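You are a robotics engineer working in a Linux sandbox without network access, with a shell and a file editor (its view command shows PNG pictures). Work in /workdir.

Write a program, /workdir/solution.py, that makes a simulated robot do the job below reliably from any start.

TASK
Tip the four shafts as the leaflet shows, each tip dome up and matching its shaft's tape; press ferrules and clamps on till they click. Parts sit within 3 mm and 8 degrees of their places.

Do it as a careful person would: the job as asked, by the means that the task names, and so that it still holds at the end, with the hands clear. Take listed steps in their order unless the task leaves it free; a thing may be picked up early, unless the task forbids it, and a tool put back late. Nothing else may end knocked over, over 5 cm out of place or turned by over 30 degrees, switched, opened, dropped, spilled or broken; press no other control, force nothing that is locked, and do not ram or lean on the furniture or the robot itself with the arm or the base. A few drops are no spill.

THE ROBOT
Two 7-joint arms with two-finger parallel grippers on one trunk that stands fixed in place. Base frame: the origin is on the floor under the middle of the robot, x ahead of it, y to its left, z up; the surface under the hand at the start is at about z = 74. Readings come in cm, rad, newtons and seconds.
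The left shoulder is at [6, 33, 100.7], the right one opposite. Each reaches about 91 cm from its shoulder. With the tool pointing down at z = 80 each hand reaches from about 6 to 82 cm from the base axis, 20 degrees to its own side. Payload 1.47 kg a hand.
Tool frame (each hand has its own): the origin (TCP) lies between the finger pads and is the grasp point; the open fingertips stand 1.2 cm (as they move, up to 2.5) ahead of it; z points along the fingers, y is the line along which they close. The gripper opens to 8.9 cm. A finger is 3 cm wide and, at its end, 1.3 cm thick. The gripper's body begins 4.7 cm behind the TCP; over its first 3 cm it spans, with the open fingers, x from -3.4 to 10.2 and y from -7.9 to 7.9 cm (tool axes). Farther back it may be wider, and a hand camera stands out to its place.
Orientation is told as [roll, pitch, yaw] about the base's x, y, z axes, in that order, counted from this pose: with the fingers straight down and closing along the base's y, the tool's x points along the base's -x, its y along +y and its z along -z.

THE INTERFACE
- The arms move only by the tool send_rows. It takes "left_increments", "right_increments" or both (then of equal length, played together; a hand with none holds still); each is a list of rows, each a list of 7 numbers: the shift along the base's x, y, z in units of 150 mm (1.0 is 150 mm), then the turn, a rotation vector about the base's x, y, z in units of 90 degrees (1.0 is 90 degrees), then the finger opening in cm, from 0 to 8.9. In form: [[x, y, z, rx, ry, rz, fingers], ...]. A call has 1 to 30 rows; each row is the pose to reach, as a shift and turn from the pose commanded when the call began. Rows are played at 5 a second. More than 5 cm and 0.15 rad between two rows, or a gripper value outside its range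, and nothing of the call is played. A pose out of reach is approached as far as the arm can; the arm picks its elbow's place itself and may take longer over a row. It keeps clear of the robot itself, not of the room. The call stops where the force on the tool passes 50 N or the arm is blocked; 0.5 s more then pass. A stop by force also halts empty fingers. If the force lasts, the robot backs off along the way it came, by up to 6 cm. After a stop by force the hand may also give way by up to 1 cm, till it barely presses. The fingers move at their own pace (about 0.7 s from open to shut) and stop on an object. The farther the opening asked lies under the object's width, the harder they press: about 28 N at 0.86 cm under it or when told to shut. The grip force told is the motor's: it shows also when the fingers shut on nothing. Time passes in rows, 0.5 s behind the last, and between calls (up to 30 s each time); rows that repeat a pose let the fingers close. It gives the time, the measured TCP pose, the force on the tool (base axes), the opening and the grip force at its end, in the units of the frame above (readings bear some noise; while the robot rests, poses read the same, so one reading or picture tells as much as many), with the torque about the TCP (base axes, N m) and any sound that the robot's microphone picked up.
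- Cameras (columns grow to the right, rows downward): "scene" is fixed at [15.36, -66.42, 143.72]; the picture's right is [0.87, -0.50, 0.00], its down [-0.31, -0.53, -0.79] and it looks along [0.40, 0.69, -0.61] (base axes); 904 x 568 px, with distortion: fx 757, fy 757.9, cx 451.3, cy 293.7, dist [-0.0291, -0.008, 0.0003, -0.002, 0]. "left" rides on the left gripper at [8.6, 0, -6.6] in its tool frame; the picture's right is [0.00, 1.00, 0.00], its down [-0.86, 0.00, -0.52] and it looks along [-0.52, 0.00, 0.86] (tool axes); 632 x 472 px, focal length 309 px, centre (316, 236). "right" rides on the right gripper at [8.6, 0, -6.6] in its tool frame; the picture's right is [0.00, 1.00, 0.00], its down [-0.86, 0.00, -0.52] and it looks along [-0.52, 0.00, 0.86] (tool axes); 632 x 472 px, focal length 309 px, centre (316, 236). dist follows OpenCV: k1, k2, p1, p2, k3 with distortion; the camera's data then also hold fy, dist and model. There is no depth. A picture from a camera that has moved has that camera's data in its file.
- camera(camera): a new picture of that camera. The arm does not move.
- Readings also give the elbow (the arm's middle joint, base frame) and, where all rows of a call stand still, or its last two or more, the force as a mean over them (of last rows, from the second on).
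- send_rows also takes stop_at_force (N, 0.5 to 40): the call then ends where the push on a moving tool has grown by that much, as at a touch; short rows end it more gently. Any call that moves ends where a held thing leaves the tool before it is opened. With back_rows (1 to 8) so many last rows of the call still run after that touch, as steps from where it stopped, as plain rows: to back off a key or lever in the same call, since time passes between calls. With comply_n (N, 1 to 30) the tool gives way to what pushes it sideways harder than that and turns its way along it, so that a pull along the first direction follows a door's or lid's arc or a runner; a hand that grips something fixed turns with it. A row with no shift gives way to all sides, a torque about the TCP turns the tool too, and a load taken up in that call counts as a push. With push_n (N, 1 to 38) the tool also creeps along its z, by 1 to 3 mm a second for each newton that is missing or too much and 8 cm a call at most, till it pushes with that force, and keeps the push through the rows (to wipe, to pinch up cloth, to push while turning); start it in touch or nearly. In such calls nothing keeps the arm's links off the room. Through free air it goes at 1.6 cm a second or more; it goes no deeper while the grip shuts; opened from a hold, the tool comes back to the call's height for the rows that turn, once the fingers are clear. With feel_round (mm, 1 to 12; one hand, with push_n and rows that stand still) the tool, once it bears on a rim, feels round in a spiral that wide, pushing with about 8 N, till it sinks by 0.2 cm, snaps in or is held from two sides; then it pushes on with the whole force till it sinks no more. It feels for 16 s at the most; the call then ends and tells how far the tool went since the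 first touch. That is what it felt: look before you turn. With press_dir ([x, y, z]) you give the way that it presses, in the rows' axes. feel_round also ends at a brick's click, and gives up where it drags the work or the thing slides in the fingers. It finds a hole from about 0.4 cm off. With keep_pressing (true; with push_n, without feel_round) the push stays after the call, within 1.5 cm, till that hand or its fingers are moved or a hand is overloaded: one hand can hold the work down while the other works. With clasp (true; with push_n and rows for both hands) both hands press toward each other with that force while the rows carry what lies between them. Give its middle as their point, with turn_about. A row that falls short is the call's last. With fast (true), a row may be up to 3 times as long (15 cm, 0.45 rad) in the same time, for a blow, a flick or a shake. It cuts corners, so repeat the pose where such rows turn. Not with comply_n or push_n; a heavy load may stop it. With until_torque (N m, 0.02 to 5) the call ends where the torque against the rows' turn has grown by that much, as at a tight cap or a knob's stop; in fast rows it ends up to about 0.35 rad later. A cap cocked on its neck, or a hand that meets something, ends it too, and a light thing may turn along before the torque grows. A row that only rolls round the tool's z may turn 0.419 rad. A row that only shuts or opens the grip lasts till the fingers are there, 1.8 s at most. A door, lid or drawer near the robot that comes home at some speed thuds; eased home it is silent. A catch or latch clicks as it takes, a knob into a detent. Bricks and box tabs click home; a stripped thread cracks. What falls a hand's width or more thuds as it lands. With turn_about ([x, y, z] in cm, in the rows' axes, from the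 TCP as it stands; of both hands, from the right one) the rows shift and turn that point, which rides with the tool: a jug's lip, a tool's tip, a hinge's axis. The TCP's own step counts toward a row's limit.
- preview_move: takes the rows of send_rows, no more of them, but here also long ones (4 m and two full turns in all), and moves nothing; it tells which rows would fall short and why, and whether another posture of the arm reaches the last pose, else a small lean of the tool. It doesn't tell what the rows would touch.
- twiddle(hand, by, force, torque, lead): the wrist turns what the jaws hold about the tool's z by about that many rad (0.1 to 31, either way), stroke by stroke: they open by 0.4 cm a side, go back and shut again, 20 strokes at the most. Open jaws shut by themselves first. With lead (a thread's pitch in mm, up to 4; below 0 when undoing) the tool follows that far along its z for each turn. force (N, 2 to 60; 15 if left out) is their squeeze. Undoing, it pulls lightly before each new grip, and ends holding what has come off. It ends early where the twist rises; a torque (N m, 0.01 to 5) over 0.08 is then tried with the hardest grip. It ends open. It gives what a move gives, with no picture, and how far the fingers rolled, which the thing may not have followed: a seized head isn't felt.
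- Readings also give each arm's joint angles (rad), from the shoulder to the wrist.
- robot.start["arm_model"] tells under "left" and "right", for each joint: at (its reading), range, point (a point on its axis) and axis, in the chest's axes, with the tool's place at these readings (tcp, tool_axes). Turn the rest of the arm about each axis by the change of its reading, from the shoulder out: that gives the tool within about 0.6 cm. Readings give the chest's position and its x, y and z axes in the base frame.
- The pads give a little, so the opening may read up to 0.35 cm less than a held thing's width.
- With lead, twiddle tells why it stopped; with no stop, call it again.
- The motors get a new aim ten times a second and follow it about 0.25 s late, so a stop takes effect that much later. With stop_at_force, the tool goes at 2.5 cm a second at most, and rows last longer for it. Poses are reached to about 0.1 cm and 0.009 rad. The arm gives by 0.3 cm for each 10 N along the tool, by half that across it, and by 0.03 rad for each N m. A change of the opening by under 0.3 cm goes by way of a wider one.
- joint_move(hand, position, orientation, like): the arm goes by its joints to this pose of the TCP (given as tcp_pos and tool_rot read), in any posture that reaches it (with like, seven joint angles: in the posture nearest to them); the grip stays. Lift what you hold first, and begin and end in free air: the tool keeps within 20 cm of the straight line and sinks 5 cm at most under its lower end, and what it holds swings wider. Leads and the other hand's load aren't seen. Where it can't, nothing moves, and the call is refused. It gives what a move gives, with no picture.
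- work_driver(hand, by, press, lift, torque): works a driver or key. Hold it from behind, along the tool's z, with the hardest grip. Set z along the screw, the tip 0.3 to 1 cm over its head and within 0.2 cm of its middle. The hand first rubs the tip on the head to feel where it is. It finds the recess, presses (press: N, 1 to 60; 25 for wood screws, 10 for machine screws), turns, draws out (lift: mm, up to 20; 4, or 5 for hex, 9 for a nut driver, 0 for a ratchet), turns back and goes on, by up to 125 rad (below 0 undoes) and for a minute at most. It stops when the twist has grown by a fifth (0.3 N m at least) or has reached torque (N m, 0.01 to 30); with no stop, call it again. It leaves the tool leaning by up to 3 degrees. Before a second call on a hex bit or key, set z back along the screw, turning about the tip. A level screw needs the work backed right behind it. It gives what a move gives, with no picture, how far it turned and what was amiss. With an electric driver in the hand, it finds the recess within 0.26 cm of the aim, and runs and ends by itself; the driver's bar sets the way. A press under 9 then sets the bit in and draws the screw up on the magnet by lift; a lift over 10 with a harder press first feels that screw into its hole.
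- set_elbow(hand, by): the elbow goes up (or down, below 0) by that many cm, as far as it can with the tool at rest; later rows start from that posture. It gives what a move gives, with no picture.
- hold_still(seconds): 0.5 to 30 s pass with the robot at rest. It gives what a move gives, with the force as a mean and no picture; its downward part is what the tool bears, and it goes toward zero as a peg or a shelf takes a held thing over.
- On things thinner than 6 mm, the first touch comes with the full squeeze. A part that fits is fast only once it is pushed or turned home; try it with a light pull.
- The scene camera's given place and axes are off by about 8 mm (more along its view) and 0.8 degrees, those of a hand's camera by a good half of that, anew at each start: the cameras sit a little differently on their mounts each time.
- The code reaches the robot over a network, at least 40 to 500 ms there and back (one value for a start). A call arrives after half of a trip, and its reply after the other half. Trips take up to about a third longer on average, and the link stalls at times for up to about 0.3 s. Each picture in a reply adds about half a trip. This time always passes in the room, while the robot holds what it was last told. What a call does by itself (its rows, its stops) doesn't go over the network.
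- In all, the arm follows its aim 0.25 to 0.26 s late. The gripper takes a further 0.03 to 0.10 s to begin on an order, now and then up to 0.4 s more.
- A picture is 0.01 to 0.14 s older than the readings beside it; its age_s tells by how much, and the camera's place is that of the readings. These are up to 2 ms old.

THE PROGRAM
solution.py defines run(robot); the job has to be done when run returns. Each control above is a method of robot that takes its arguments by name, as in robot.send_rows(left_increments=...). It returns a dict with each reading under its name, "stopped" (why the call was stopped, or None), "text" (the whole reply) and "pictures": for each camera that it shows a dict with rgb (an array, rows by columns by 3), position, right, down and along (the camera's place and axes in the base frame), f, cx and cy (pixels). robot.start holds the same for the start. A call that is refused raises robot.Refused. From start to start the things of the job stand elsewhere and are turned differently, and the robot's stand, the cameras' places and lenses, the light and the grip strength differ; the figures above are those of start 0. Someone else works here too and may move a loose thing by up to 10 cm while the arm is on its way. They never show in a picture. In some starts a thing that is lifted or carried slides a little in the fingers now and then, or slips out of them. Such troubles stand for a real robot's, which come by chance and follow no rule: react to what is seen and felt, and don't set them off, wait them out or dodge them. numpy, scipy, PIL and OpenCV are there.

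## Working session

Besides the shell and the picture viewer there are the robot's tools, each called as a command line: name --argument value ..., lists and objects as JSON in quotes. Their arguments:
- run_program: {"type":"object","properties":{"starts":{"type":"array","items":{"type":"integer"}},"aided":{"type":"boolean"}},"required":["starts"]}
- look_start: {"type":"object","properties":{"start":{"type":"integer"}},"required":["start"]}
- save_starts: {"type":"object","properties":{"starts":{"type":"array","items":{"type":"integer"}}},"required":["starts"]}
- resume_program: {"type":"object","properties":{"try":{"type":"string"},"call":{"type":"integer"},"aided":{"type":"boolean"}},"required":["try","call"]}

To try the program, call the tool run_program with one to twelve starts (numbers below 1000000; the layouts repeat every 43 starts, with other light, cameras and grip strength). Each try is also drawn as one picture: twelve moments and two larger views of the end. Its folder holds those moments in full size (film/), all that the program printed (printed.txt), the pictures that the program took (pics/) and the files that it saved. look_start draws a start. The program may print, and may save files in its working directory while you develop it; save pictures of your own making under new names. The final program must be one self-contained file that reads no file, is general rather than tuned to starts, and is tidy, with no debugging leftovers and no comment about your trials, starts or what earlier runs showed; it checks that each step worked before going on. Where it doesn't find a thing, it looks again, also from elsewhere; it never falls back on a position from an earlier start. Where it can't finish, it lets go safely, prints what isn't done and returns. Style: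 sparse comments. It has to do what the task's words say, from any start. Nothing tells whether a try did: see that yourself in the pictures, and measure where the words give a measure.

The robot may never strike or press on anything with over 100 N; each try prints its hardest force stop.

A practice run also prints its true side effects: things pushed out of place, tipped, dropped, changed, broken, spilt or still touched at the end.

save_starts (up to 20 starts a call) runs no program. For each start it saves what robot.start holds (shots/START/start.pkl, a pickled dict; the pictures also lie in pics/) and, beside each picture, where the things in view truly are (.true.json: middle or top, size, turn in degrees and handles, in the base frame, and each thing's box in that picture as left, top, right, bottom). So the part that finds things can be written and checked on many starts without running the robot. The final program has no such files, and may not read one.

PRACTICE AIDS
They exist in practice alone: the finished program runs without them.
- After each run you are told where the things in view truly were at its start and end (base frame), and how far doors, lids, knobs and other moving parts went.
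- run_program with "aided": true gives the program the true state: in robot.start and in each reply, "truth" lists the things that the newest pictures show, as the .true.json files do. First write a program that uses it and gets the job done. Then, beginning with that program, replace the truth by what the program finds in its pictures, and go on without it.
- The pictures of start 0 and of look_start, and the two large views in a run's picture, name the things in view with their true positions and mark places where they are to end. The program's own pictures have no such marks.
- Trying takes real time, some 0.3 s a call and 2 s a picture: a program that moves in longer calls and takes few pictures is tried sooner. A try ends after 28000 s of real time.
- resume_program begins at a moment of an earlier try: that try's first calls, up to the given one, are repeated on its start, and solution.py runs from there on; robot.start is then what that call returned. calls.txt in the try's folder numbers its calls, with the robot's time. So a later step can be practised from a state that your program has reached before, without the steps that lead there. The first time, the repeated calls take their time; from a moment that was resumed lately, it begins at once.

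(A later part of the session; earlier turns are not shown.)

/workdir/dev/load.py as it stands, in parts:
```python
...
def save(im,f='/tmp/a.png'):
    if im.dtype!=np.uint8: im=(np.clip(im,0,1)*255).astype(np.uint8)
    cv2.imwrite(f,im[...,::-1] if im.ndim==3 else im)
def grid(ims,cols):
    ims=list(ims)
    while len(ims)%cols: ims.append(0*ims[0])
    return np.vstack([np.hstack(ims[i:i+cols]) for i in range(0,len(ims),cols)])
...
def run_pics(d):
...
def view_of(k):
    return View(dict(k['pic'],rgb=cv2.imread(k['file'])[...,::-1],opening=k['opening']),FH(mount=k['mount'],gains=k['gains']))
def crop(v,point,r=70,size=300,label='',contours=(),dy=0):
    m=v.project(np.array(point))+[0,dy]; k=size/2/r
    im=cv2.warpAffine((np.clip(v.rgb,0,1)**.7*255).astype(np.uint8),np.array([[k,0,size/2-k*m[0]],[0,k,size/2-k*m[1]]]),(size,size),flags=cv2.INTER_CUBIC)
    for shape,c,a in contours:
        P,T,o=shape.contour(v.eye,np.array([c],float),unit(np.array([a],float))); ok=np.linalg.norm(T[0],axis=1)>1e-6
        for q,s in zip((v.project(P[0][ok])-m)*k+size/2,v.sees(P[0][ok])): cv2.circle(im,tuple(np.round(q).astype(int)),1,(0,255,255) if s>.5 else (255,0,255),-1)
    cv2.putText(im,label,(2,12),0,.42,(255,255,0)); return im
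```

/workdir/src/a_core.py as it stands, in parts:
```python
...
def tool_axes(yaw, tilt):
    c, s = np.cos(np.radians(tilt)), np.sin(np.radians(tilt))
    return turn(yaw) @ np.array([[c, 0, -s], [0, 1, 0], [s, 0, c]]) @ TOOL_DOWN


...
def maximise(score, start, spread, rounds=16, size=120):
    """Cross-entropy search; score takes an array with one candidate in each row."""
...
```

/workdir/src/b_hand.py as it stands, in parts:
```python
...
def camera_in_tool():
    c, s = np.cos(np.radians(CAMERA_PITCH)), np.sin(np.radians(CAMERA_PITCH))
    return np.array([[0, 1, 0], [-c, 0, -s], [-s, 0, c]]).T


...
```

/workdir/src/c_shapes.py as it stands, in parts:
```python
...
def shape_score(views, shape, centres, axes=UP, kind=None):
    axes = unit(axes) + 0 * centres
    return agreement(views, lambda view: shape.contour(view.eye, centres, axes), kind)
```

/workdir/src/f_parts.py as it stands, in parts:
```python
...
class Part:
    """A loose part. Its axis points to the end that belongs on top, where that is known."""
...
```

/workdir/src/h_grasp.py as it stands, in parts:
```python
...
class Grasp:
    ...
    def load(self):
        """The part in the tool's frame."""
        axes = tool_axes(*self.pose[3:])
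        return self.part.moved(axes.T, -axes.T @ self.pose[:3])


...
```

resume_program --try "013_start3" --call 314 --aided true

```text
start 3: the program ran to its end; ended at 497 s after 6 calls; force stops 0; side effects: tip blue is still touched; picture: runs/014_start3/film.png
truly, at the start (base frame, cm): blue cue tip middle [41.6, 4.1, 75.4], turned 172.0 degrees; brown cue tip middle [36.9, -14.5, 74.4], turned -32.0 degrees; green cue tip middle [32.4, 2.8, 74.4], turned -63.0 degrees; black cue tip middle [48.4, 15.7, 74.4], turned 83.0 degrees; white ferrule middle [47.4, -3.9, 75.9], turned -63.0 degrees; orange tip clamp middle [41.3, -13.9, 75.1], turned 180.0 degrees; white ferrule middle [31.7, -10.4, 74.9], turned -129.0 degrees; orange tip clamp middle [47.6, -13.7, 76.3], turned 78.0 degrees; white ferrule middle [35.4, 14.2, 74.9], turned -2.0 degrees; orange tip clamp middle [41.0, 13.8, 76.3], turned -162.0 degrees; white ferrule middle [59.7, 1.3, 74.9], turned 43.0 degrees; orange tip clamp middle [41.4, -1.0, 77.3], turned 26.0 degrees; brass thumb nut middle [42.3, 19.3, 74.7], turned -90.0 degrees; tip parts board middle [41.2, 0.0, 74.8], turned -90.0 degrees; brass thumb nut middle [38.3, 24.5, 74.7], turned -90.0 degrees; brass thumb nut middle [46.3, 24.5, 74.7], turned -90.0 degrees
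truly, at the end (base frame, cm): blue cue tip middle [41.2, 4.5, 75.4], turned 167.0 degrees; brown cue tip middle [36.9, -14.5, 74.4], turned -32.0 degrees; green cue tip middle [32.4, 3.0, 74.4], turned -62.0 degrees; black cue tip middle [48.4, 15.7, 74.4], turned 83.0 degrees; white ferrule middle [54.3, -3.5, 80.8], turned -22.0 degrees; orange tip clamp middle [41.3, -13.9, 75.1], turned 180.0 degrees; white ferrule middle [40.6, -8.9, 75.6], turned 75.0 degrees; orange tip clamp middle [47.6, -13.7, 76.3], turned 78.0 degrees; white ferrule middle [42.9, 13.0, 74.7], turned 13.0 degrees; orange tip clamp middle [41.0, 13.8, 76.3], turned -162.0 degrees; white ferrule middle [43.4, -5.2, 75.9], turned 133.0 degrees; orange tip clamp middle [40.9, -3.3, 76.0], turned 122.0 degrees; tip parts board middle [41.3, 0.0, 74.8], turned -90.0 degrees; brass thumb nut middle [42.3, 19.3, 74.7], turned -90.0 degrees; black rubber wheel middle [50.3, 19.3, 74.5], turned -90.0 degrees; brass thumb nut middle [38.3, 24.5, 74.7], turned -90.0 degrees
start 492.1 [40.8, 3.93, 77.51] [-0.7, 0.1, 0.2] [-0.02, -0.02, 0.03] 2.78 0.0 None
t: 492.1
left_tcp_pos: [30.38, 48.12, 112.02]
left_tool_rot: [0.0, 0.006, 1.049]
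left_force: [-0.2, -0.1, -0.7]
left_wrist_torque: [0.02, -0.03, 0.02]
left_width: 8.88
left_gripper_force: 0.0
left_joint angles: [0.787, -1.014, -0.658, 2.093, -0.576, 1.897, -1.897]
left_elbow: [-7.8, 51.33, 119.66]
right_tcp_pos: [40.8, 3.93, 77.51]
right_tool_rot: [-0.001, -0.003, -2.094]
right_force: [-0.7, 0.1, 0.2]
right_wrist_torque: [-0.02, -0.02, 0.03]
right_width: 2.78
right_gripper_force: 0.0
right_joint angles: [0.784, 0.421, 0.031, 2.089, -0.024, 0.635, -0.218]
right_elbow: [17.87, -21.13, 125.16]
right joints allow a turn about the tool's z of: [4.014, -3.491]
chest position: [0.03, -0.07, 100.66]
chest axes: [[1.0, 0.0, 0.0], [0.0, 1.0, 0.0], [0.0, 0.0, 1.0]]
still 493.5 [40.8, 3.95, 77.52] [0.0, 0.3, -0.1] [0.0, -0.02, 0.0] 2.78 0.1 None
up 494.5 [40.79, 3.99, 78.09] [-0.4, 0.5, 0.0] [0.02, 0.02, 0.0] 2.78 0.1 None
shut 496.7 [40.73, 4.01, 78.13] [0.1, -0.5, 3.5] [0.05, -0.03, -0.01] 0.84 0.7 None
```

```bash
cd /workdir && ls runs/014_start3/pics | tail; python3 - <<'E'
import cv2,glob,numpy as np
fs=sorted(glob.glob('/workdir/runs/014_start3/pics/*right.png'))[-3:]
cv2.imwrite('/tmp/a.png',np.hstack([cv2.resize(cv2.imread(f)[200:472,166:466],None,fx=1.5,fy=1.5,interpolation=cv2.INTER_CUBIC) for f in fs]))
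E
```

```text
355_right.json
355_right.png
358_right.json
358_right.png
360_right.json
360_right.png
```

View /tmp/a.png

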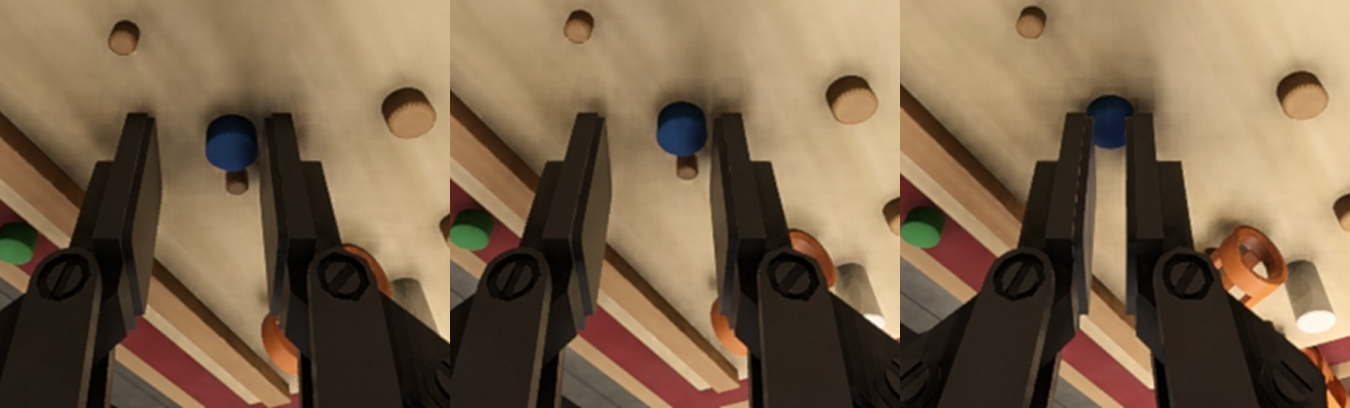

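```bash
cd /workdir && cat > /tmp/v4.py <<'E'
exec(open('/workdir/dev/load.py').read())
K=run_pics('/workdir/runs/011_start29')
for n,k in enumerate(K[:64]):
    p=k['pic']; given=Rotation.from_matrix(np.array([p[x] for x in ("right","down","along")]).T).as_matrix(); tool=given@camera_in_tool().T
    tcp=p['position']-tool@CAMERA_AT
    print(n,k['pose'],tcp-k['pose'][:3],Rotation.from_matrix(tool@tool_axes(*k['pose'][3:]).T).as_rotvec()*57.3, k['load'] and k['load'][0])
E
python3 /tmp/v4.py
```

```text
0 [ 37.99 -12.   106.68   0.    -5.  ] [-0.01 -0.03 -0.28] [-0.27 -0.09  0.16] None
1 [ 40.6   0.  103.4   0.    0. ] [ 0.02 -0.01 -0.03] [-0.12 -0.16 -0.01] None
2 [ 40.64   6.91 106.01 -25.   -10.  ] [0.03 0.13 0.02] [-0.36 -0.07  0.12] None
3 [ 37.99 -12.   106.68   0.    -5.  ] [ 0.2  -0.03 -0.07] [ 0.12 -0.22 -0.2 ] None
4 [ 40.6   0.  103.4   0.    0. ] [-0.1   0.05 -0.09] [ 0.03 -0.01 -0.07] None
5 [ 40.64   6.91 106.01 -25.   -10.  ] [0.04 0.09 0.06] [-0.16  0.03 -0.08] None
6 [ 31.2  -17.25  88.4  -90.   -40.5 ] [ 0.27  0.09 -0.07] [ 0.07  0.02 -0.09] None
7 [ 47.2  -17.25  88.4  -90.   -40.5 ] [0.24 0.09 0.08] [0.08 0.17 0.1 ] None
8 [ 47.2   -8.88  88.88 -90.   -31.5 ] [ 0.23 -0.06 -0.15] [-0.06 -0.11 -0.12] None
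9 [ 31.2   -8.88  88.88 -90.   -31.5 ] [ 0.22  0.08 -0.05] [-0.1   0.11  0.21] None
10 [ 31.2   -0.42  89.61 -90.   -22.5 ] [0.16 0.16 0.07] [0.06 0.06 0.09] None
11 [ 47.2   -0.42  89.61 -90.   -22.5 ] [ 0.01 -0.05  0.05] [ 0.11 -0.05  0.14] None
12 [ 47.2    8.18  90.57 -90.   -13.5 ] [ 0.15  0.23 -0.16] [-0.25 -0.11 -0.18] None
13 [ 31.2    8.18  90.57 -90.   -13.5 ] [ 0.15  0.07 -0.1 ] [-0.18 -0.18 -0.14] None
14 [ 33.03  -4.61  83.62 -90.    20.  ] [ 0.19  0.18 -0.14] [ 0.1  -0.1  -0.23] None
15 [34.03 -3.61 83.62  0.   20.  ] [ 0.04 -0.01 -0.1 ] [-0.2  -0.11 -0.26] None
16 [  32.04   -3.61   83.62 -180.     20.  ] [0.06 0.02 0.04] [ 0.24 -0.06 -0.01] None
17 [  33.04   -3.59   79.93 -180.      0.  ] [ 0.17 -0.07 -0.13] [ 0.02  0.16 -0.08] None
18 [ 49.34 -10.49  85.55   0.08   0.  ] [ 0.23 -0.03 -0.11] [ 0.07 -0.32 -0.23] ferrule
19 [43.1  15.05 82.66  0.   20.  ] [-0.1   0.46 -0.71] [ 0.14 -0.36  0.19] None
20 [ 42.1   14.05  82.66 -90.    20.  ] [ 0.05  0.23 -0.58] [-0.44 -0.31 -0.  ] None
21 [  41.1    15.05   82.66 -180.     20.  ] [-0.06  0.17 -0.57] [-0.29  0.24  0.15] None
22 [  42.14   15.15   78.93 -100.      0.  ] [-0.    0.17 -0.76] [-0.16  0.06  0.18] None
23 [49.33 -3.49 85.2   0.08  0.  ] [ 0.12  0.3  -0.51] [ 0.26 -0.4  -0.11] ferrule
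24 [49.17 -3.72 85.95  0.08  0.  ] [ 0.06  0.08 -0.57] [ 0.21 -0.29 -0.03] ferrule
25 [49.25 -3.61 86.    0.08  0.  ] [-0.09  0.27 -0.67] [ 0.27 -0.25 -0.11] ferrule
26 [29.11  8.49 82.62  0.   20.  ] [ 0.02 -0.16 -0.62] [-0.17  0.02 -0.02] None
27 [ 28.11   7.49  82.62 -90.    20.  ] [ 0.04 -0.05 -0.57] [-0.2   0.19  0.2 ] None
28 [  27.06    8.77   83.91 -195.     10.  ] [ 0.17 -0.01 -0.54] [0.04 0.01 0.06] None
29 [  28.18    8.49   78.93 -190.      0.  ] [ 0.04 -0.1  -0.76] [ 0.25  0.11 -0.09] None
30 [ 49.32   3.51  85.55 -14.92   0.  ] [ 0.09 -0.13 -0.41] [-0.08  0.13 -0.01] ferrule
31 [ 49.19   3.59  86.29 -14.92   0.  ] [ 0.05  0.05 -0.51] [-0.08  0.18  0.05] ferrule
32 [ 27.28  -8.89  82.63 -15.    20.  ] [-0.2  -0.17 -0.8 ] [-0.4  -0.08  0.08] None
33 [  26.06   -9.59   82.63 -105.     20.  ] [ 0.04 -0.01 -0.76] [-0.01  0.06  0.34] None
34 [  25.35   -8.37   82.63 -195.     20.  ] [-0.05 -0.01 -0.89] [ 0.15 -0.14  0.09] None
35 [  26.28   -8.58   78.87 -190.      0.  ] [ 0.1  -0.13 -0.87] [ 0.39 -0.09 -0.14] None
36 [ 49.31  10.51  85.2  -14.92   0.  ] [-0.06 -0.19 -0.92] [-0.29  0.09 -0.14] ferrule
37 [ 49.32  10.7   85.95 -14.92   0.  ] [-0.08 -0.03 -0.75] [-0.38  0.07  0.  ] ferrule
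38 [ 27.19  15.29  83.37 -15.    10.  ] [ 0.11  0.02 -0.82] [-0.14  0.18 -0.25] None
39 [  25.37   14.8    83.37 -135.     10.  ] [-0.04  0.13 -0.68] [0.05 0.07 0.  ] None
40 [  25.59   16.52   83.37 -240.     10.  ] [-0.06  0.03 -0.77] [ 0.16  0.02 -0.01] None
41 [  26.13   15.69   77.76 -180.      0.  ] [ 0.11 -0.18 -0.73] [ 0.07 -0.28 -0.12] None
42 [ 49.34 -10.49  85.15   0.08   0.  ] [-0.17 -0.15  0.04] [ 0.24  0.12 -0.25] black
43 [ 49.53 -10.33  85.16   0.08   0.  ] [-0.07 -0.08 -0.09] [ 0.19  0.09 -0.18] black
44 [ 49.53 -10.33  84.42   0.08   0.  ] [-0.07  0.06 -0.04] [ 0.25  0.13 -0.19] black
45 [ 49.53 -10.33  85.42   0.08   0.  ] [ 0.04  0.01 -0.06] [ 0.14  0.04 -0.22] None
46 [ 49.54 -10.35  85.61   0.08   0.  ] [-0.04 -0.18 -0.03] [-0.12  0.2   0.11] None
47 [ 45.5  -10.49  84.7    0.08  35.  ] [-0.17  0.07 -0.18] [ 0.07 -0.13 -0.08] None
48 [ 31.36 -11.74  83.29   0.    10.  ] [-0.18 -0.08  0.03] [-0.    0.16 -0.1 ] None
49 [  29.21  -12.02   83.29 -165.     10.  ] [ 0.02 -0.07 -0.23] [-0.11 -0.05  0.11] None
50 [  29.98  -10.69   83.29 -255.     10.  ] [-0.08 -0.17 -0.01] [0.12 0.18 0.12] None
51 [  30.1   -12.58   77.64 -100.      0.  ] [-0.09  0.04  0.14] [ 0.2   0.12 -0.01] None
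52 [50.18 -3.49 85.15  0.08  0.  ] [-0.18  0.04 -0.29] [ 0.29  0.27 -0.17] green
53 [50.63 -3.46 85.25  0.08  0.  ] [-0.11 -0.07 -0.12] [ 0.23  0.19 -0.05] green
54 [50.48 -3.41 85.21  0.08  0.  ] [ 0.01  0.16 -0.18] [ 0.31  0.15 -0.16] green
55 [50.44 -3.52 85.26  0.08  0.  ] [-0.19 -0.01 -0.15] [-0.13  0.08  0.02] green
56 [50.44 -3.52 84.36  0.08  0.  ] [-0.06  0.05 -0.17] [-0.15  0.13 -0.08] green
57 [50.44 -3.52 85.36  0.08  0.  ] [ 0.06  0.1  -0.13] [-0.18  0.01 -0.13] None
58 [49.46 -3.52 85.67  0.08  0.  ] [-0.01 -0.03  0.02] [-0.22  0.18  0.07] None
59 [45.49 -3.49 84.7   0.08 35.  ] [-0.13  0.14 -0.13] [-0.13  0.08 -0.06] None
60 [26.78 11.52 83.25  0.   10.  ] [-0.06 -0.02 -0.03] [-0.14  0.    0.02] None
61 [  25.14   10.57   83.25 -120.     10.  ] [-0.07  0.   -0.05] [0.13 0.04 0.09] None
62 [  25.14   12.46   83.25 -240.     10.  ] [-0.07  0.08 -0.06] [ 0.09  0.13 -0.02] None
63 [  25.69   11.57   77.77 -200.      0.  ] [-0.1  -0.13 -0.24] [-0.01 -0.23 -0.02] None
```

```bash
cd /workdir && grep -E "pic|RES|side" runs/013_start29/log.txt | awk '/side|RES/ {print prev; print} {prev=$0}' | cut -c1-110 | head -40; grep -E "pic|clamp|=====" runs/011_start29/log.txt | tail -60 | cut -c1-120
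```

```text
    [pic 31] [49.32  3.47 85.78 -0.07  0.  ] [1.353, 0.562, -0.777, 1.777, 0.466, 0.993, -2.747]
  rows {'push_n': 12, 'feel_round': 4} 233.6 [49.34, 3.51, 83.67] [0.0, -0.2, 1.7] ['the right tool went since
    [pic 36] [49.33 10.47 85.43 -0.07  0.  ] [1.094, 0.634, -0.394, 1.538, 0.264, 1.028, -2.508]
  rows {'push_n': 12, 'feel_round': 4} 284.4 [49.32, 10.53, 82.77] [1.6, -0.9, 1.1] ['the right tool went sinc
    [pic 42] [ 49.43 -10.46  84.82  -0.07   0.  ] [1.112, 0.276, -0.656, 2.124, 0.227, 0.808, -2.826]
side 35 0
    [pic 61] [ 49.27   3.5   84.84 -30.07   0.  ] [1.239, 0.538, -0.628, 1.782, 0.379, 0.944, -2.161]
side 35 0
    [pic 68] [49.65 10.54 84.96 -0.07  0.  ] [1.197, 0.681, -0.538, 1.522, 0.377, 1.049, -2.574]
side 35 0
    [pic 76] [ 49.44 -10.51  89.78  -0.07   0.  ] [1.408, 0.234, -0.974, 2.075, 0.234, 0.949, -2.829]
  rows {'push_n': 4, 'feel_round': 2.5} 684.0 [49.44, -10.42, 84.31] [0.7, 0.3, 0.0] ['the right tool went sin
    [pic 77] [ 49.44 -10.51  89.78  -0.07   0.  ] [1.368, 0.229, -0.932, 2.072, 0.216, 0.944, -2.822]
RES 0 B off [-0.24 -0.07] tip [-0.02  0.01] depths [0.   3.57] True after [-0.03 -0.1 ] 0.44 <black [49.3, -10
    [pic 81] [49.3  -9.95 89.8  -0.07  0.  ] [1.36, 0.229, -0.915, 2.072, 0.222, 0.939, -2.817]
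RES 0 C off [-0.14  0.06] tip [-0.04 -0.1 ] depths [0.12 0.15 0.15 0.41] False after [-0.08  0.04] 0.23 <black
    [pic 84] [ 49.34 -10.45  89.81  -0.07   0.  ] [1.34, 0.22, -0.904, 2.073, 0.218, 0.944, -2.822]
RES lost (array([-0.12,  0.02]), 0.2353649477107304, '<black [49.3, -10.0, 82.1] 0>')
    [pic 88] [49.42  3.57 89.77 -0.07  0.  ] [1.339, 0.494, -0.763, 1.728, 0.386, 1.075, -2.691]
RES 2 A off [-0.09  0.12] tip [-0.09  0.  ] depths [1.5] False after [-0.14 -0.06] 0.38 <brown [49.3, 3.4, 82.
    [pic 92] [49.22  3.5  89.85 -0.07  0.  ] [1.323, 0.499, -0.749, 1.719, 0.382, 1.075, -2.691]
RES 2 B off [-0.15 -0.03] tip [-0.13 -0.04] depths [1.5] False after [-0.02 -0.01] 0.39 <brown [49.4, 3.5, 82.
    [pic 96] [49.26  3.62 89.75 -0.07  0.  ] [1.319, 0.496, -0.738, 1.726, 0.375, 1.066, -2.683]
RES 2 C off [-0.15 -0.2 ] tip [-0.03 -0.01] depths [0.09 0.07 0.2  0.65] False after [-0.18  0.05] 0.38 <brown
    [pic 100] [49.39  3.55 89.79 -0.07  0.  ] [1.299, 0.489, -0.716, 1.721, 0.36, 1.066, -2.676]
RES 2 A off [-0.   -0.25] tip [-0.13  0.07] depths [0.16 0.2  0.43 1.12] False after [-0.14 -0.  ] 0.41 <brown
    [pic 103] [49.28  3.61 89.87 -0.07  0.  ] [1.295, 0.478, -0.705, 1.731, 0.349, 1.059, -2.667]
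  rows {'push_n': 4, 'feel_round': 2.5} 828.6 [49.38, 3.97, 87.13] [0.1, -0.7, 0.5] ['the right tool went sinc
    [pic 104] [49.38  3.97 89.87 -0.07  0.  ] [1.279, 0.489, -0.684, 1.71, 0.349, 1.07, -2.656]
RES 2 B off [0.1  0.11] tip [-0.16 -0.01] depths [0.36 0.84] False after [-0.06  0.05] 0.29 <brown [49.5, 3.9,
    [pic 107] [49.21  3.51 89.87 -0.07  0.  ] [1.271, 0.471, -0.677, 1.726, 0.335, 1.063, -2.656]
RES lost (array([-0.04,  0.02]), 0.28788355609461624, '<brown [49.5, 3.9, 82.1] 0>')
    [pic 111] [49.28 11.03 89.87 -0.07  0.  ] [1.236, 0.642, -0.607, 1.459, 0.389, 1.155, -2.574]
RES 3 C off [0.06 0.24] tip [-0.01 -0.02] depths [0.3  0.33 0.92 1.03] False after [-0.04  0.36] 0.34 <blue [4
    [pic 114] [49.26 10.44 89.88 -0.07  0.  ] [1.234, 0.621, -0.599, 1.484, 0.375, 1.147, -2.573]
RES lost (array([-0.02,  0.33]), 0.3375811037606744, '<blue [49.3, 10.9, 82.1] 0>')
    [pic 134] [ 49.32   3.51  88.81 -14.92   0.  ] [1.166, 0.449, -0.539, 1.752, 0.262, 1.005, -2.349]
  load clamp [ 0.   -0.02  0.02  0.09] 0.37
    [pic 135] [ 49.27   3.39  88.93 -14.92   0.  ] [1.155, 0.443, -0.532, 1.752, 0.255, 1.007, -2.349]
  load clamp [-0.01 -0.    0.02  0.09] 0.37
    [pic 136] [ 49.1    3.47  88.91 -14.92   0.  ] [1.152, 0.44, -0.522, 1.756, 0.25, 1.004, -2.34]
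  load clamp [-0.01 -0.    0.01  0.08] 0.38
    [pic 137] [ 49.12   3.41  88.99 -14.92   0.  ] [1.147, 0.435, -0.513, 1.763, 0.243, 1.0, -2.337]
  load clamp [-0.01  0.    0.01  0.04] 0.37
    [pic 138] [ 49.21   3.43  89.03 -14.92   0.  ] [1.166, 0.443, -0.541, 1.758, 0.258, 1.005, -2.349]
  load clamp [-0.    0.    0.01  0.04] 0.39
  clamp False 3.8 False
    [pic 139] [ 49.21   3.43  84.44 -14.92   0.  ] [1.136, 0.504, -0.499, 1.799, 0.291, 0.904, -2.37]
===== 2 3 981.4
    [pic 140] [ 46.11 -10.66  84.01 -15.    20.  ] [1.272, 0.101, -0.712, 2.461, -0.494, 0.414, -1.873]
    [pic 141] [  44.86  -11.46   85.31 -105.     10.  ] [1.354, 0.253, -0.82, 2.178, 0.077, 0.918, -0.822]
    [pic 142] [  45.15   -9.31   85.31 -270.     10.  ] [1.778, 0.375, -1.319, 2.293, 0.745, 0.812, 1.518]
  top votes clamp [ 0.01 -0.   -1.  ] [5.]
inspect 3 clamp [ 45.12 -10.38  76.26] [ 0.01 -0.   -1.  ] 180 0.52 True <orange [45.1, -10.4, 76.3] 180>
    [pic 143] [  42.99   -9.81   81.72 -195.    -60.  ] [2.365, 1.159, -1.225, 2.7, 0.154, -0.031, 1.524]
    [pic 144] [  29.31   14.39   82.75 -180.     20.  ] [1.543, 0.6, -0.649, 1.751, 0.677, 1.213, 0.595]
    [pic 145] [ 30.3   13.39  82.75 -90.    20.  ] [1.557, 0.646, -0.513, 1.618, 0.148, 1.262, -0.555]
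    [pic 146] [31.3  14.39 82.75  0.   20.  ] [1.496, 0.361, -0.342, 2.087, -0.351, 0.606, -1.684]
  top votes clamp [-1.   -0.01  0.01] [-2.19  5.  ]
inspect 3 clamp [30.41 14.53 74.9 ] [-1.   -0.01  0.01] 89 0.42 True <orange [30.4, 14.5, 75.0] 90>
    [pic 147] [28.67 14.52 79.5   0.38 30.  ] [1.691, 0.436, -0.456, 2.143, -0.639, 0.534, -1.319]
    [pic 148] [ 38.42  -1.    84.99 -90.    20.  ] [1.265, 0.33, -0.415, 1.99, -0.105, 1.115, -0.66]
    [pic 149] [39.42 -0.   84.99  0.   20.  ] [1.14, 0.073, -0.302, 2.41, -0.52, 0.48, -1.862]
    [pic 150] [  37.43   -0.     84.99 -180.     20.  ] [1.239, 0.36, -0.578, 1.972, 0.436, 1.192, 0.433]
  top votes clamp [0.   0.01 1.  ] [1.51]
inspect 3 clamp [38.43  0.14 77.16] [0.   0.01 1.  ] 1 0.56 True <orange [38.4, 0.1, 77.3] 0>
    [pic 151] [  38.43    0.14   82.56 -180.      0.  ] [1.4, 0.239, -0.604, 2.248, 0.199, 0.707, 0.658]
    [pic 152] [ 49.31  10.51  88.81 -14.92   0.  ] [0.953, 0.571, -0.215, 1.499, 0.133, 1.087, -2.175]
  load clamp [-0.15 -0.01  0.18 -0.94] 0.35
    [pic 153] [ 49.25  10.43  89.18 -14.92   0.  ] [0.948, 0.564, -0.208, 1.501, 0.126, 1.093, -2.171]
  load clamp [-0.03  0.    0.03 -0.16] 0.38
    [pic 154] [ 49.21  10.46  89.24 -14.92   0.  ] [0.944, 0.56, -0.199, 1.504, 0.122, 1.091, -2.168]
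  load clamp [-0.01  0.    0.02  0.01] 0.39
    [pic 155] [ 49.24  10.49  89.33 -14.92   0.  ] [0.937, 0.564, -0.192, 1.492, 0.117, 1.098, -2.164]
  load clamp [-0.   -0.    0.01  0.13] 0.39
    [pic 156] [ 49.15  10.41  89.3  -14.92   0.  ] [0.934, 0.56, -0.187, 1.499, 0.113, 1.094, -2.161]
  load clamp [-0.    0.    0.   -0.04] 0.39
    [pic 157] [ 49.23  10.32  89.22 -14.92   0.  ] [0.956, 0.56, -0.218, 1.503, 0.133, 1.094, -2.175]
  load clamp [-0.01 -0.    0.01  0.07] 0.39
  clamp True 0.38 False
    [pic 158] [ 49.15  10.47  87.94 -14.92   0.  ] [0.948, 0.574, -0.204, 1.515, 0.127, 1.066, -2.169]
TROUBLE the clamp did not click
===== 2 3 1143.9
    [pic 159] [ 56.79 -10.69  84.01 -15.    20.  ] [0.867, 0.342, -0.415, 2.129, -0.227, 0.452, -2.196]
    [pic 160] [  55.33  -11.29   84.01 -120.     20.  ] [0.976, 0.693, -0.632, 1.562, 0.187, 1.286, -0.724]
    [pic 161] [  54.96   -9.93   84.01 -210.     20.  ] [0.935, 0.698, -0.775, 1.62, 0.717, 1.356, 0.461]
  top votes clamp [-0.  0. -1.] [5.]
inspect 3 clamp [ 55.8  -10.45  76.23] [-0.  0. -1.] 180 0.51 True <orange [55.8, -10.4, 76.3] 180>
    [pic 162] [  56.14   -9.19   81.99 -105.     20.  ] [0.984, 0.724, -0.581, 1.56, 0.129, 1.192, -0.89]
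    [pic 163] [ 39.3   13.4   82.75 -90.    20.  ] [1.463, 0.845, -0.651, 1.363, 0.265, 1.354, -0.744]
    [pic 164] [40.3  14.4  82.75  0.   20.  ] [1.452, 0.501, -0.471, 1.936, -0.145, 0.581, -1.977]
    [pic 165] [63.06 -5.57 84.13  0.   20.  ] [0.846, 0.543, -0.403, 1.841, 0.066, 0.49, -2.669]
    [pic 166] [  61.59   -6.39   87.63 -120.      0.  ] [0.99, 0.705, -0.738, 1.497, 0.508, 1.129, -0.897]
    [pic 167] [ 62.88  -6.04  87.63 -30.     0.  ] [0.768, 0.674, -0.45, 1.417, 0.311, 1.122, -2.347]
  top votes clamp [ 0.61 -0.28  0.74] [-0.9]
inspect 3 clamp [62.25 -5.6  76.29] [-0.61  0.28 -0.74] 138 0.52 True <orange [62.2, -5.6, 76.4] 42>
```

```bash
cd /workdir && cat > /tmp/v3.py <<'E'
exec(open('/workdir/dev/load.py').read())
K=run_pics('/workdir/runs/013_start29'); K1=run_pics('/workdir/runs/011_start29'); K3=run_pics('/workdir/runs/013_start3')
ims=[]
for KK,n,y,x in ((K,43,-10.5,49.3),(K,62,3.5,49.3),(K,69,10.5,49.3),(K,76,-10.5,49.3),(K,81,-10.5,49.3),(K,96,3.5,49.3),(K,104,3.5,49.3),(K,111,10.5,49.3),(K1,45,-10.5,49.3),(K1,58,-3.5,49.3),(K1,139,3.5,49.3),(K1,145,3.5,49.3)):
    v=view_of(KK[n]); ims.append(crop(v,[x,y,82.1],r=60,size=330,label=str(n)))
save(grid(ims,4))
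print([(n,[t['tilt'] for t in k['truth'] if 'clamp' in t['name'] and t['centre'][2]>84]) for n,k in enumerate(K3) if k['load'] and k['load'][0]=='clamp'])
E
python3 /tmp/v3.py
```

```text
[(62, [2]), (63, [2]), (64, [2]), (65, [11]), (66, [11]), (67, [11]), (68, [11]), (69, [18]), (70, [18]), (71, [18]), (72, [18]), (73, [23]), (74, [23]), (75, [23]), (76, [23])]
```

View /tmp/a.png

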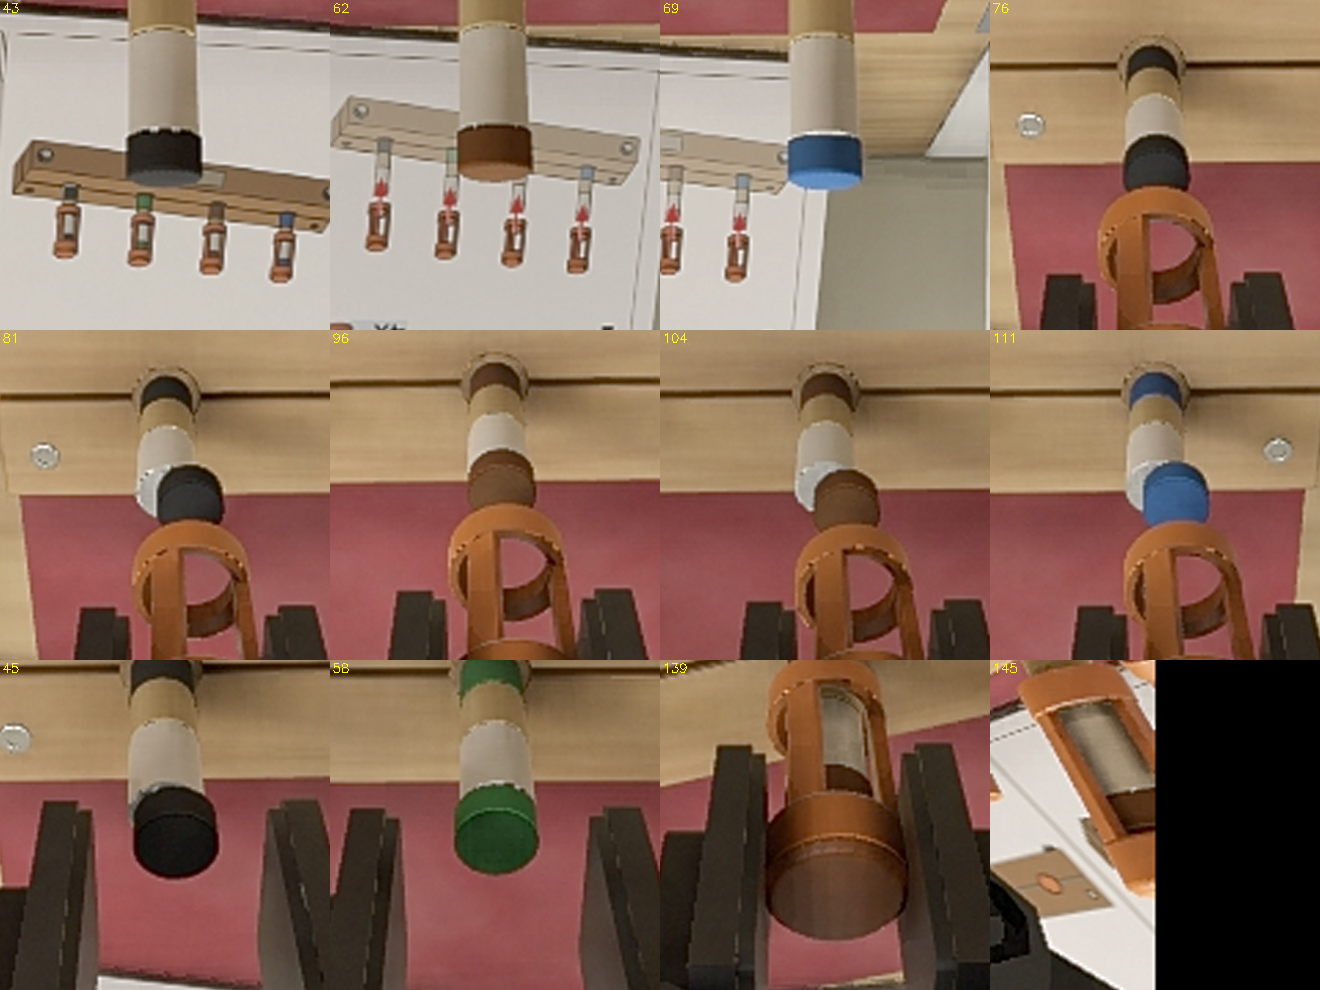

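```bash
cd /workdir && cat > /tmp/t10.py <<'E'
exec(open('/workdir/dev/load.py').read())
def sight_load2(view, load):
    pivot = np.array([load.centre[0], 0, 1.6])
    def varied(changes):
        swing = Rotation.from_rotvec(np.outer(changes[:, 3], [0, 1, 0]))
        return pivot + swing.apply(load.centre - pivot) + changes[:, :3], swing.apply(load.axis)
    def score(changes):
        centres, axes = varied(changes)
        doubt = 0.5*(changes[:,0]/0.25)**2+np.log1p((changes[:,1:] / [0.08, 0.12, 0.025]) ** 2).sum(1)
        return shape_score([view], load.shape, view.tcp + centres @ view.tool.T, axes @ view.tool.T, load.kind) - W * doubt
    starts=[(0,0,0,0)]*2+[(0,0,z,0) for z in (0.4,0.9)]+[(0,0,0,a) for a in (-0.35,-0.15,0.15,0.35)]
    fits = [maximise(score, s, np.array([0.12, 0.05, 0.12, 0.04]), 10,80) for s in starts]
    change, value = max(fits, key=lambda fit: fit[1])
    (centre,), (axis,) = varied(change[None])
    return change,value,centre,axis,[round(f[1],2) for f in fits]
W=0.006
for d in ('013_start3','013_start29'):
  K=run_pics('/workdir/runs/'+d)
  for n,k in enumerate(K):
    if k['load'] and (d=='013_start3' or n%3==0):
        v=view_of(k); load=Part(*k['load'],0); t0=time.time()
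        c,val,centre,axis,al=sight_load2(v,load)
        w=v.tcp+v.tool@centre; T=min([t for t in k['truth'] if 'centre' in t and 'tilt' in t],key=lambda t:np.linalg.norm(t['centre']-w))
        print(n,load.kind,c*[1,1,1,57],round(val,2),'tilt',T['tilt'],'err',(w-T['centre']),al,round(time.time()-t0,1))
E
OMP_NUM_THREADS=1 python3 /tmp/t10.py
```

```text
22 ferrule [-0.18  0.02 -0.04  1.88] 0.32 tilt 0 err [ 0.21 -0.07 -0.18] [0.32, 0.32, 0.2, 0.2, 0.2, 0.32, 0.32, 0.21] 0.3
35 ferrule [-0.27 -0.02 -0.71 19.67] 0.28 tilt 0 err [-0.03 -0.17  0.74] [0.26, 0.26, 0.26, 0.21, 0.23, 0.23, 0.26, 0.28] 0.2
40 ferrule [-0.09  0.01 -0.01  0.31] 0.29 tilt 0 err [ 0.17 -0.12 -0.26] [0.29, 0.29, 0.21, 0.21, 0.21, 0.29, 0.29, 0.22] 0.2
41 ferrule [-0.12  0.03  0.01  0.01] 0.32 tilt 0 err [ 0.09  0.05 -0.17] [0.32, 0.32, 0.32, 0.2, 0.2, 0.32, 0.32, 0.3] 0.3
47 green [ 0.08 -0.01  0.    0.67] 0.38 tilt 3 err [-0.02 -0.07 -0.08] [0.38, 0.38, 0.38, 0.31, 0.38, 0.38, 0.38, 0.38] 0.3
48 green [ 0.08 -0.08  0.03  0.59] 0.34 tilt 3 err [-0.07 -0.2  -0.16] [0.34, 0.34, 0.34, 0.3, 0.31, 0.34, 0.34, 0.28] 0.2
62 clamp [-0.14 -0.03 -0.01 -0.74] 0.37 tilt 2 err [-0.    0.02 -0.03] [0.37, 0.37, 0.26, 0.25, 0.35, 0.35, 0.34, 0.36] 0.4
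63 clamp [-0.14 -0.03 -0.02 -0.68] 0.37 tilt 2 err [ 0.1  -0.09 -0.14] [0.37, 0.37, 0.29, 0.29, 0.37, 0.37, 0.36, 0.33] 0.5
64 clamp [-0.17 -0.02 -0.   -0.32] 0.36 tilt 2 err [ 0.06  0.02 -0.06] [0.36, 0.36, 0.36, 0.26, 0.32, 0.35, 0.36, 0.31] 0.5
65 clamp [-0.44 -0.04  0.07 -1.2 ] 0.38 tilt 11 err [ 0.7   0.06 -0.38] [0.37, 0.37, 0.38, 0.29, 0.33, 0.37, 0.36, 0.36] 0.4
66 clamp [-0.25 -0.03  0.07 -4.34] 0.38 tilt 11 err [ 0.6   0.1  -0.22] [0.38, 0.38, 0.23, 0.28, 0.33, 0.38, 0.37, 0.37] 0.3
67 clamp [-0.16 -0.02 -0.08  8.87] 0.37 tilt 11 err [ 0.15 -0.13 -0.06] [0.35, 0.35, 0.23, 0.28, 0.29, 0.35, 0.37, 0.35] 0.4
68 clamp [-0.21 -0.01 -0.03  9.57] 0.38 tilt 11 err [ 0.11 -0.04 -0.13] [0.37, 0.37, 0.37, 0.3, 0.33, 0.37, 0.38, 0.38] 0.5
69 clamp [-0.18 -0.02 -0.06 17.54] 0.36 tilt 18 err [ 0.07 -0.06  0.07] [0.35, 0.36, 0.35, 0.24, 0.34, 0.35, 0.36, 0.36] 0.5
70 clamp [-0.29 -0.05  0.12 -0.24] 0.37 tilt 18 err [ 0.68  0.11 -0.37] [0.37, 0.37, 0.37, 0.23, 0.33, 0.37, 0.37, 0.37] 0.4
71 clamp [-0.16 -0.04  0.03  0.14] 0.37 tilt 18 err [ 0.44 -0.12 -0.27] [0.37, 0.37, 0.37, 0.37, 0.33, 0.37, 0.37, 0.37] 0.3
72 clamp [-0.19 -0.02 -0.05 16.92] 0.36 tilt 18 err [ 0.11 -0.04 -0.12] [0.35, 0.35, 0.34, 0.24, 0.34, 0.35, 0.36, 0.36] 0.4
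73 clamp [ 0.25  0.02 -0.12 -4.43] 0.35 tilt 23 err [ 0.33 -0.09 -0.11] [0.35, 0.35, 0.35, 0.34, 0.35, 0.35, 0.35, 0.34] 0.5
74 clamp [-0.11 -0.04  0.04 -0.02] 0.38 tilt 23 err [ 0.53 -0.04 -0.39] [0.38, 0.38, 0.37, 0.26, 0.34, 0.36, 0.37, 0.37] 0.4
75 clamp [-0.19 -0.04 -0.1  20.54] 0.36 tilt 23 err [ 0.14 -0.03 -0.09] [0.34, 0.34, 0.35, 0.32, 0.35, 0.33, 0.34, 0.36] 0.4
76 clamp [ 0.25  0.03 -0.12 -4.47] 0.35 tilt 23 err [ 0.43 -0.01 -0.22] [0.35, 0.35, 0.34, 0.32, 0.33, 0.35, 0.34, 0.34] 0.4
18 ferrule [ 0.05  0.04  0.02 -0.54] 0.39 tilt 0 err [ 0.25  0.01 -0.27] [0.39, 0.39, 0.39, 0.24, 0.27, 0.39, 0.39, 0.38] 0.3
36 ferrule [-0.18 -0.02 -0.02  1.64] 0.36 tilt 0 err [ 0.19  0.11 -0.37] [0.35, 0.36, 0.21, 0.21, 0.24, 0.35, 0.36, 0.23] 0.3
42 black [ 0.07 -0.02  0.03  0.55] 0.39 tilt 3 err [ 0.04 -0.01 -0.02] [0.39, 0.39, 0.39, 0.23, 0.36, 0.39, 0.39, 0.39] 0.3
60 brown [0.   0.02 0.04 0.1 ] 0.37 tilt 2 err [-0.08  0.03 -0.13] [0.37, 0.37, 0.37, 0.27, 0.3, 0.37, 0.37, 0.37] 0.2
75 clamp [-0.01  0.01 -0.03 -0.63] 0.39 tilt 1 err [ 0.04 -0.06 -0.17] [0.39, 0.39, 0.39, 0.27, 0.39, 0.39, 0.39, 0.34] 0.4
78 clamp [-0.03  0.01 -0.03 -0.86] 0.39 tilt 0 err [ 0.03  0.21 -0.1 ] [0.39, 0.39, 0.29, 0.29, 0.38, 0.38, 0.36, 0.36] 0.4
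81 clamp [-0.03  0.   -0.02 -0.89] 0.4 tilt 0 err [ 0.24  0.07 -0.1 ] [0.4, 0.4, 0.26, 0.26, 0.4, 0.4, 0.4, 0.32] 0.4
84 clamp [-0.03  0.01 -0.03 -0.86] 0.38 tilt 0 err [ 0.21  0.03 -0.09] [0.38, 0.38, 0.38, 0.26, 0.37, 0.38, 0.38, 0.3] 0.4
87 clamp [-0.03  0.   -0.02 -0.98] 0.42 tilt 0 err [ 0.05 -0.04 -0.17] [0.42, 0.42, 0.41, 0.27, 0.4, 0.41, 0.42, 0.27] 0.4
90 clamp [-0.19  0.04  0.09 -8.59] 0.41 tilt 0 err [ 0.47  0.08 -0.25] [0.4, 0.4, 0.39, 0.32, 0.4, 0.41, 0.36, 0.35] 0.4
93 clamp [-0.03  0.01 -0.03 -0.86] 0.42 tilt 0 err [ 0.08  0.07 -0.18] [0.42, 0.42, 0.41, 0.29, 0.41, 0.41, 0.42, 0.35] 0.4
96 clamp [-0.13  0.02  0.05 -7.94] 0.41 tilt 0 err [ 0.36  0.1  -0.24] [0.41, 0.41, 0.38, 0.26, 0.41, 0.41, 0.41, 0.33] 0.4
99 clamp [-0.03  0.01 -0.02 -0.8 ] 0.43 tilt 0 err [-0.03  0.11 -0.23] [0.43, 0.43, 0.41, 0.27, 0.42, 0.42, 0.42, 0.33] 0.3
102 clamp [-0.19  0.04  0.09 -8.75] 0.41 tilt 1 err [ 0.49  0.06 -0.3 ] [0.4, 0.4, 0.29, 0.29, 0.41, 0.41, 0.4, 0.38] 0.3
105 clamp [ -0.08   0.     0.   -11.06] 0.44 tilt 3 err [ 0.43  0.07 -0.17] [0.39, 0.39, 0.39, 0.28, 0.44, 0.44, 0.37, 0.32] 0.3
108 clamp [ -0.09  -0.     0.01 -11.45] 0.42 tilt 4 err [ 0.42  0.07 -0.09] [0.39, 0.39, 0.39, 0.28, 0.42, 0.42, 0.38, 0.32] 0.4
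111 clamp [-0.12 -0.02  0.02 -7.39] 0.38 tilt 2 err [ 0.41  0.06 -0.28] [0.38, 0.35, 0.34, 0.24, 0.38, 0.38, 0.38, 0.3] 0.5
114 clamp [-0.11 -0.    0.02 -8.3 ] 0.38 tilt 2 err [ 0.35  0.17 -0.18] [0.38, 0.35, 0.35, 0.24, 0.38, 0.38, 0.38, 0.3] 0.5
```

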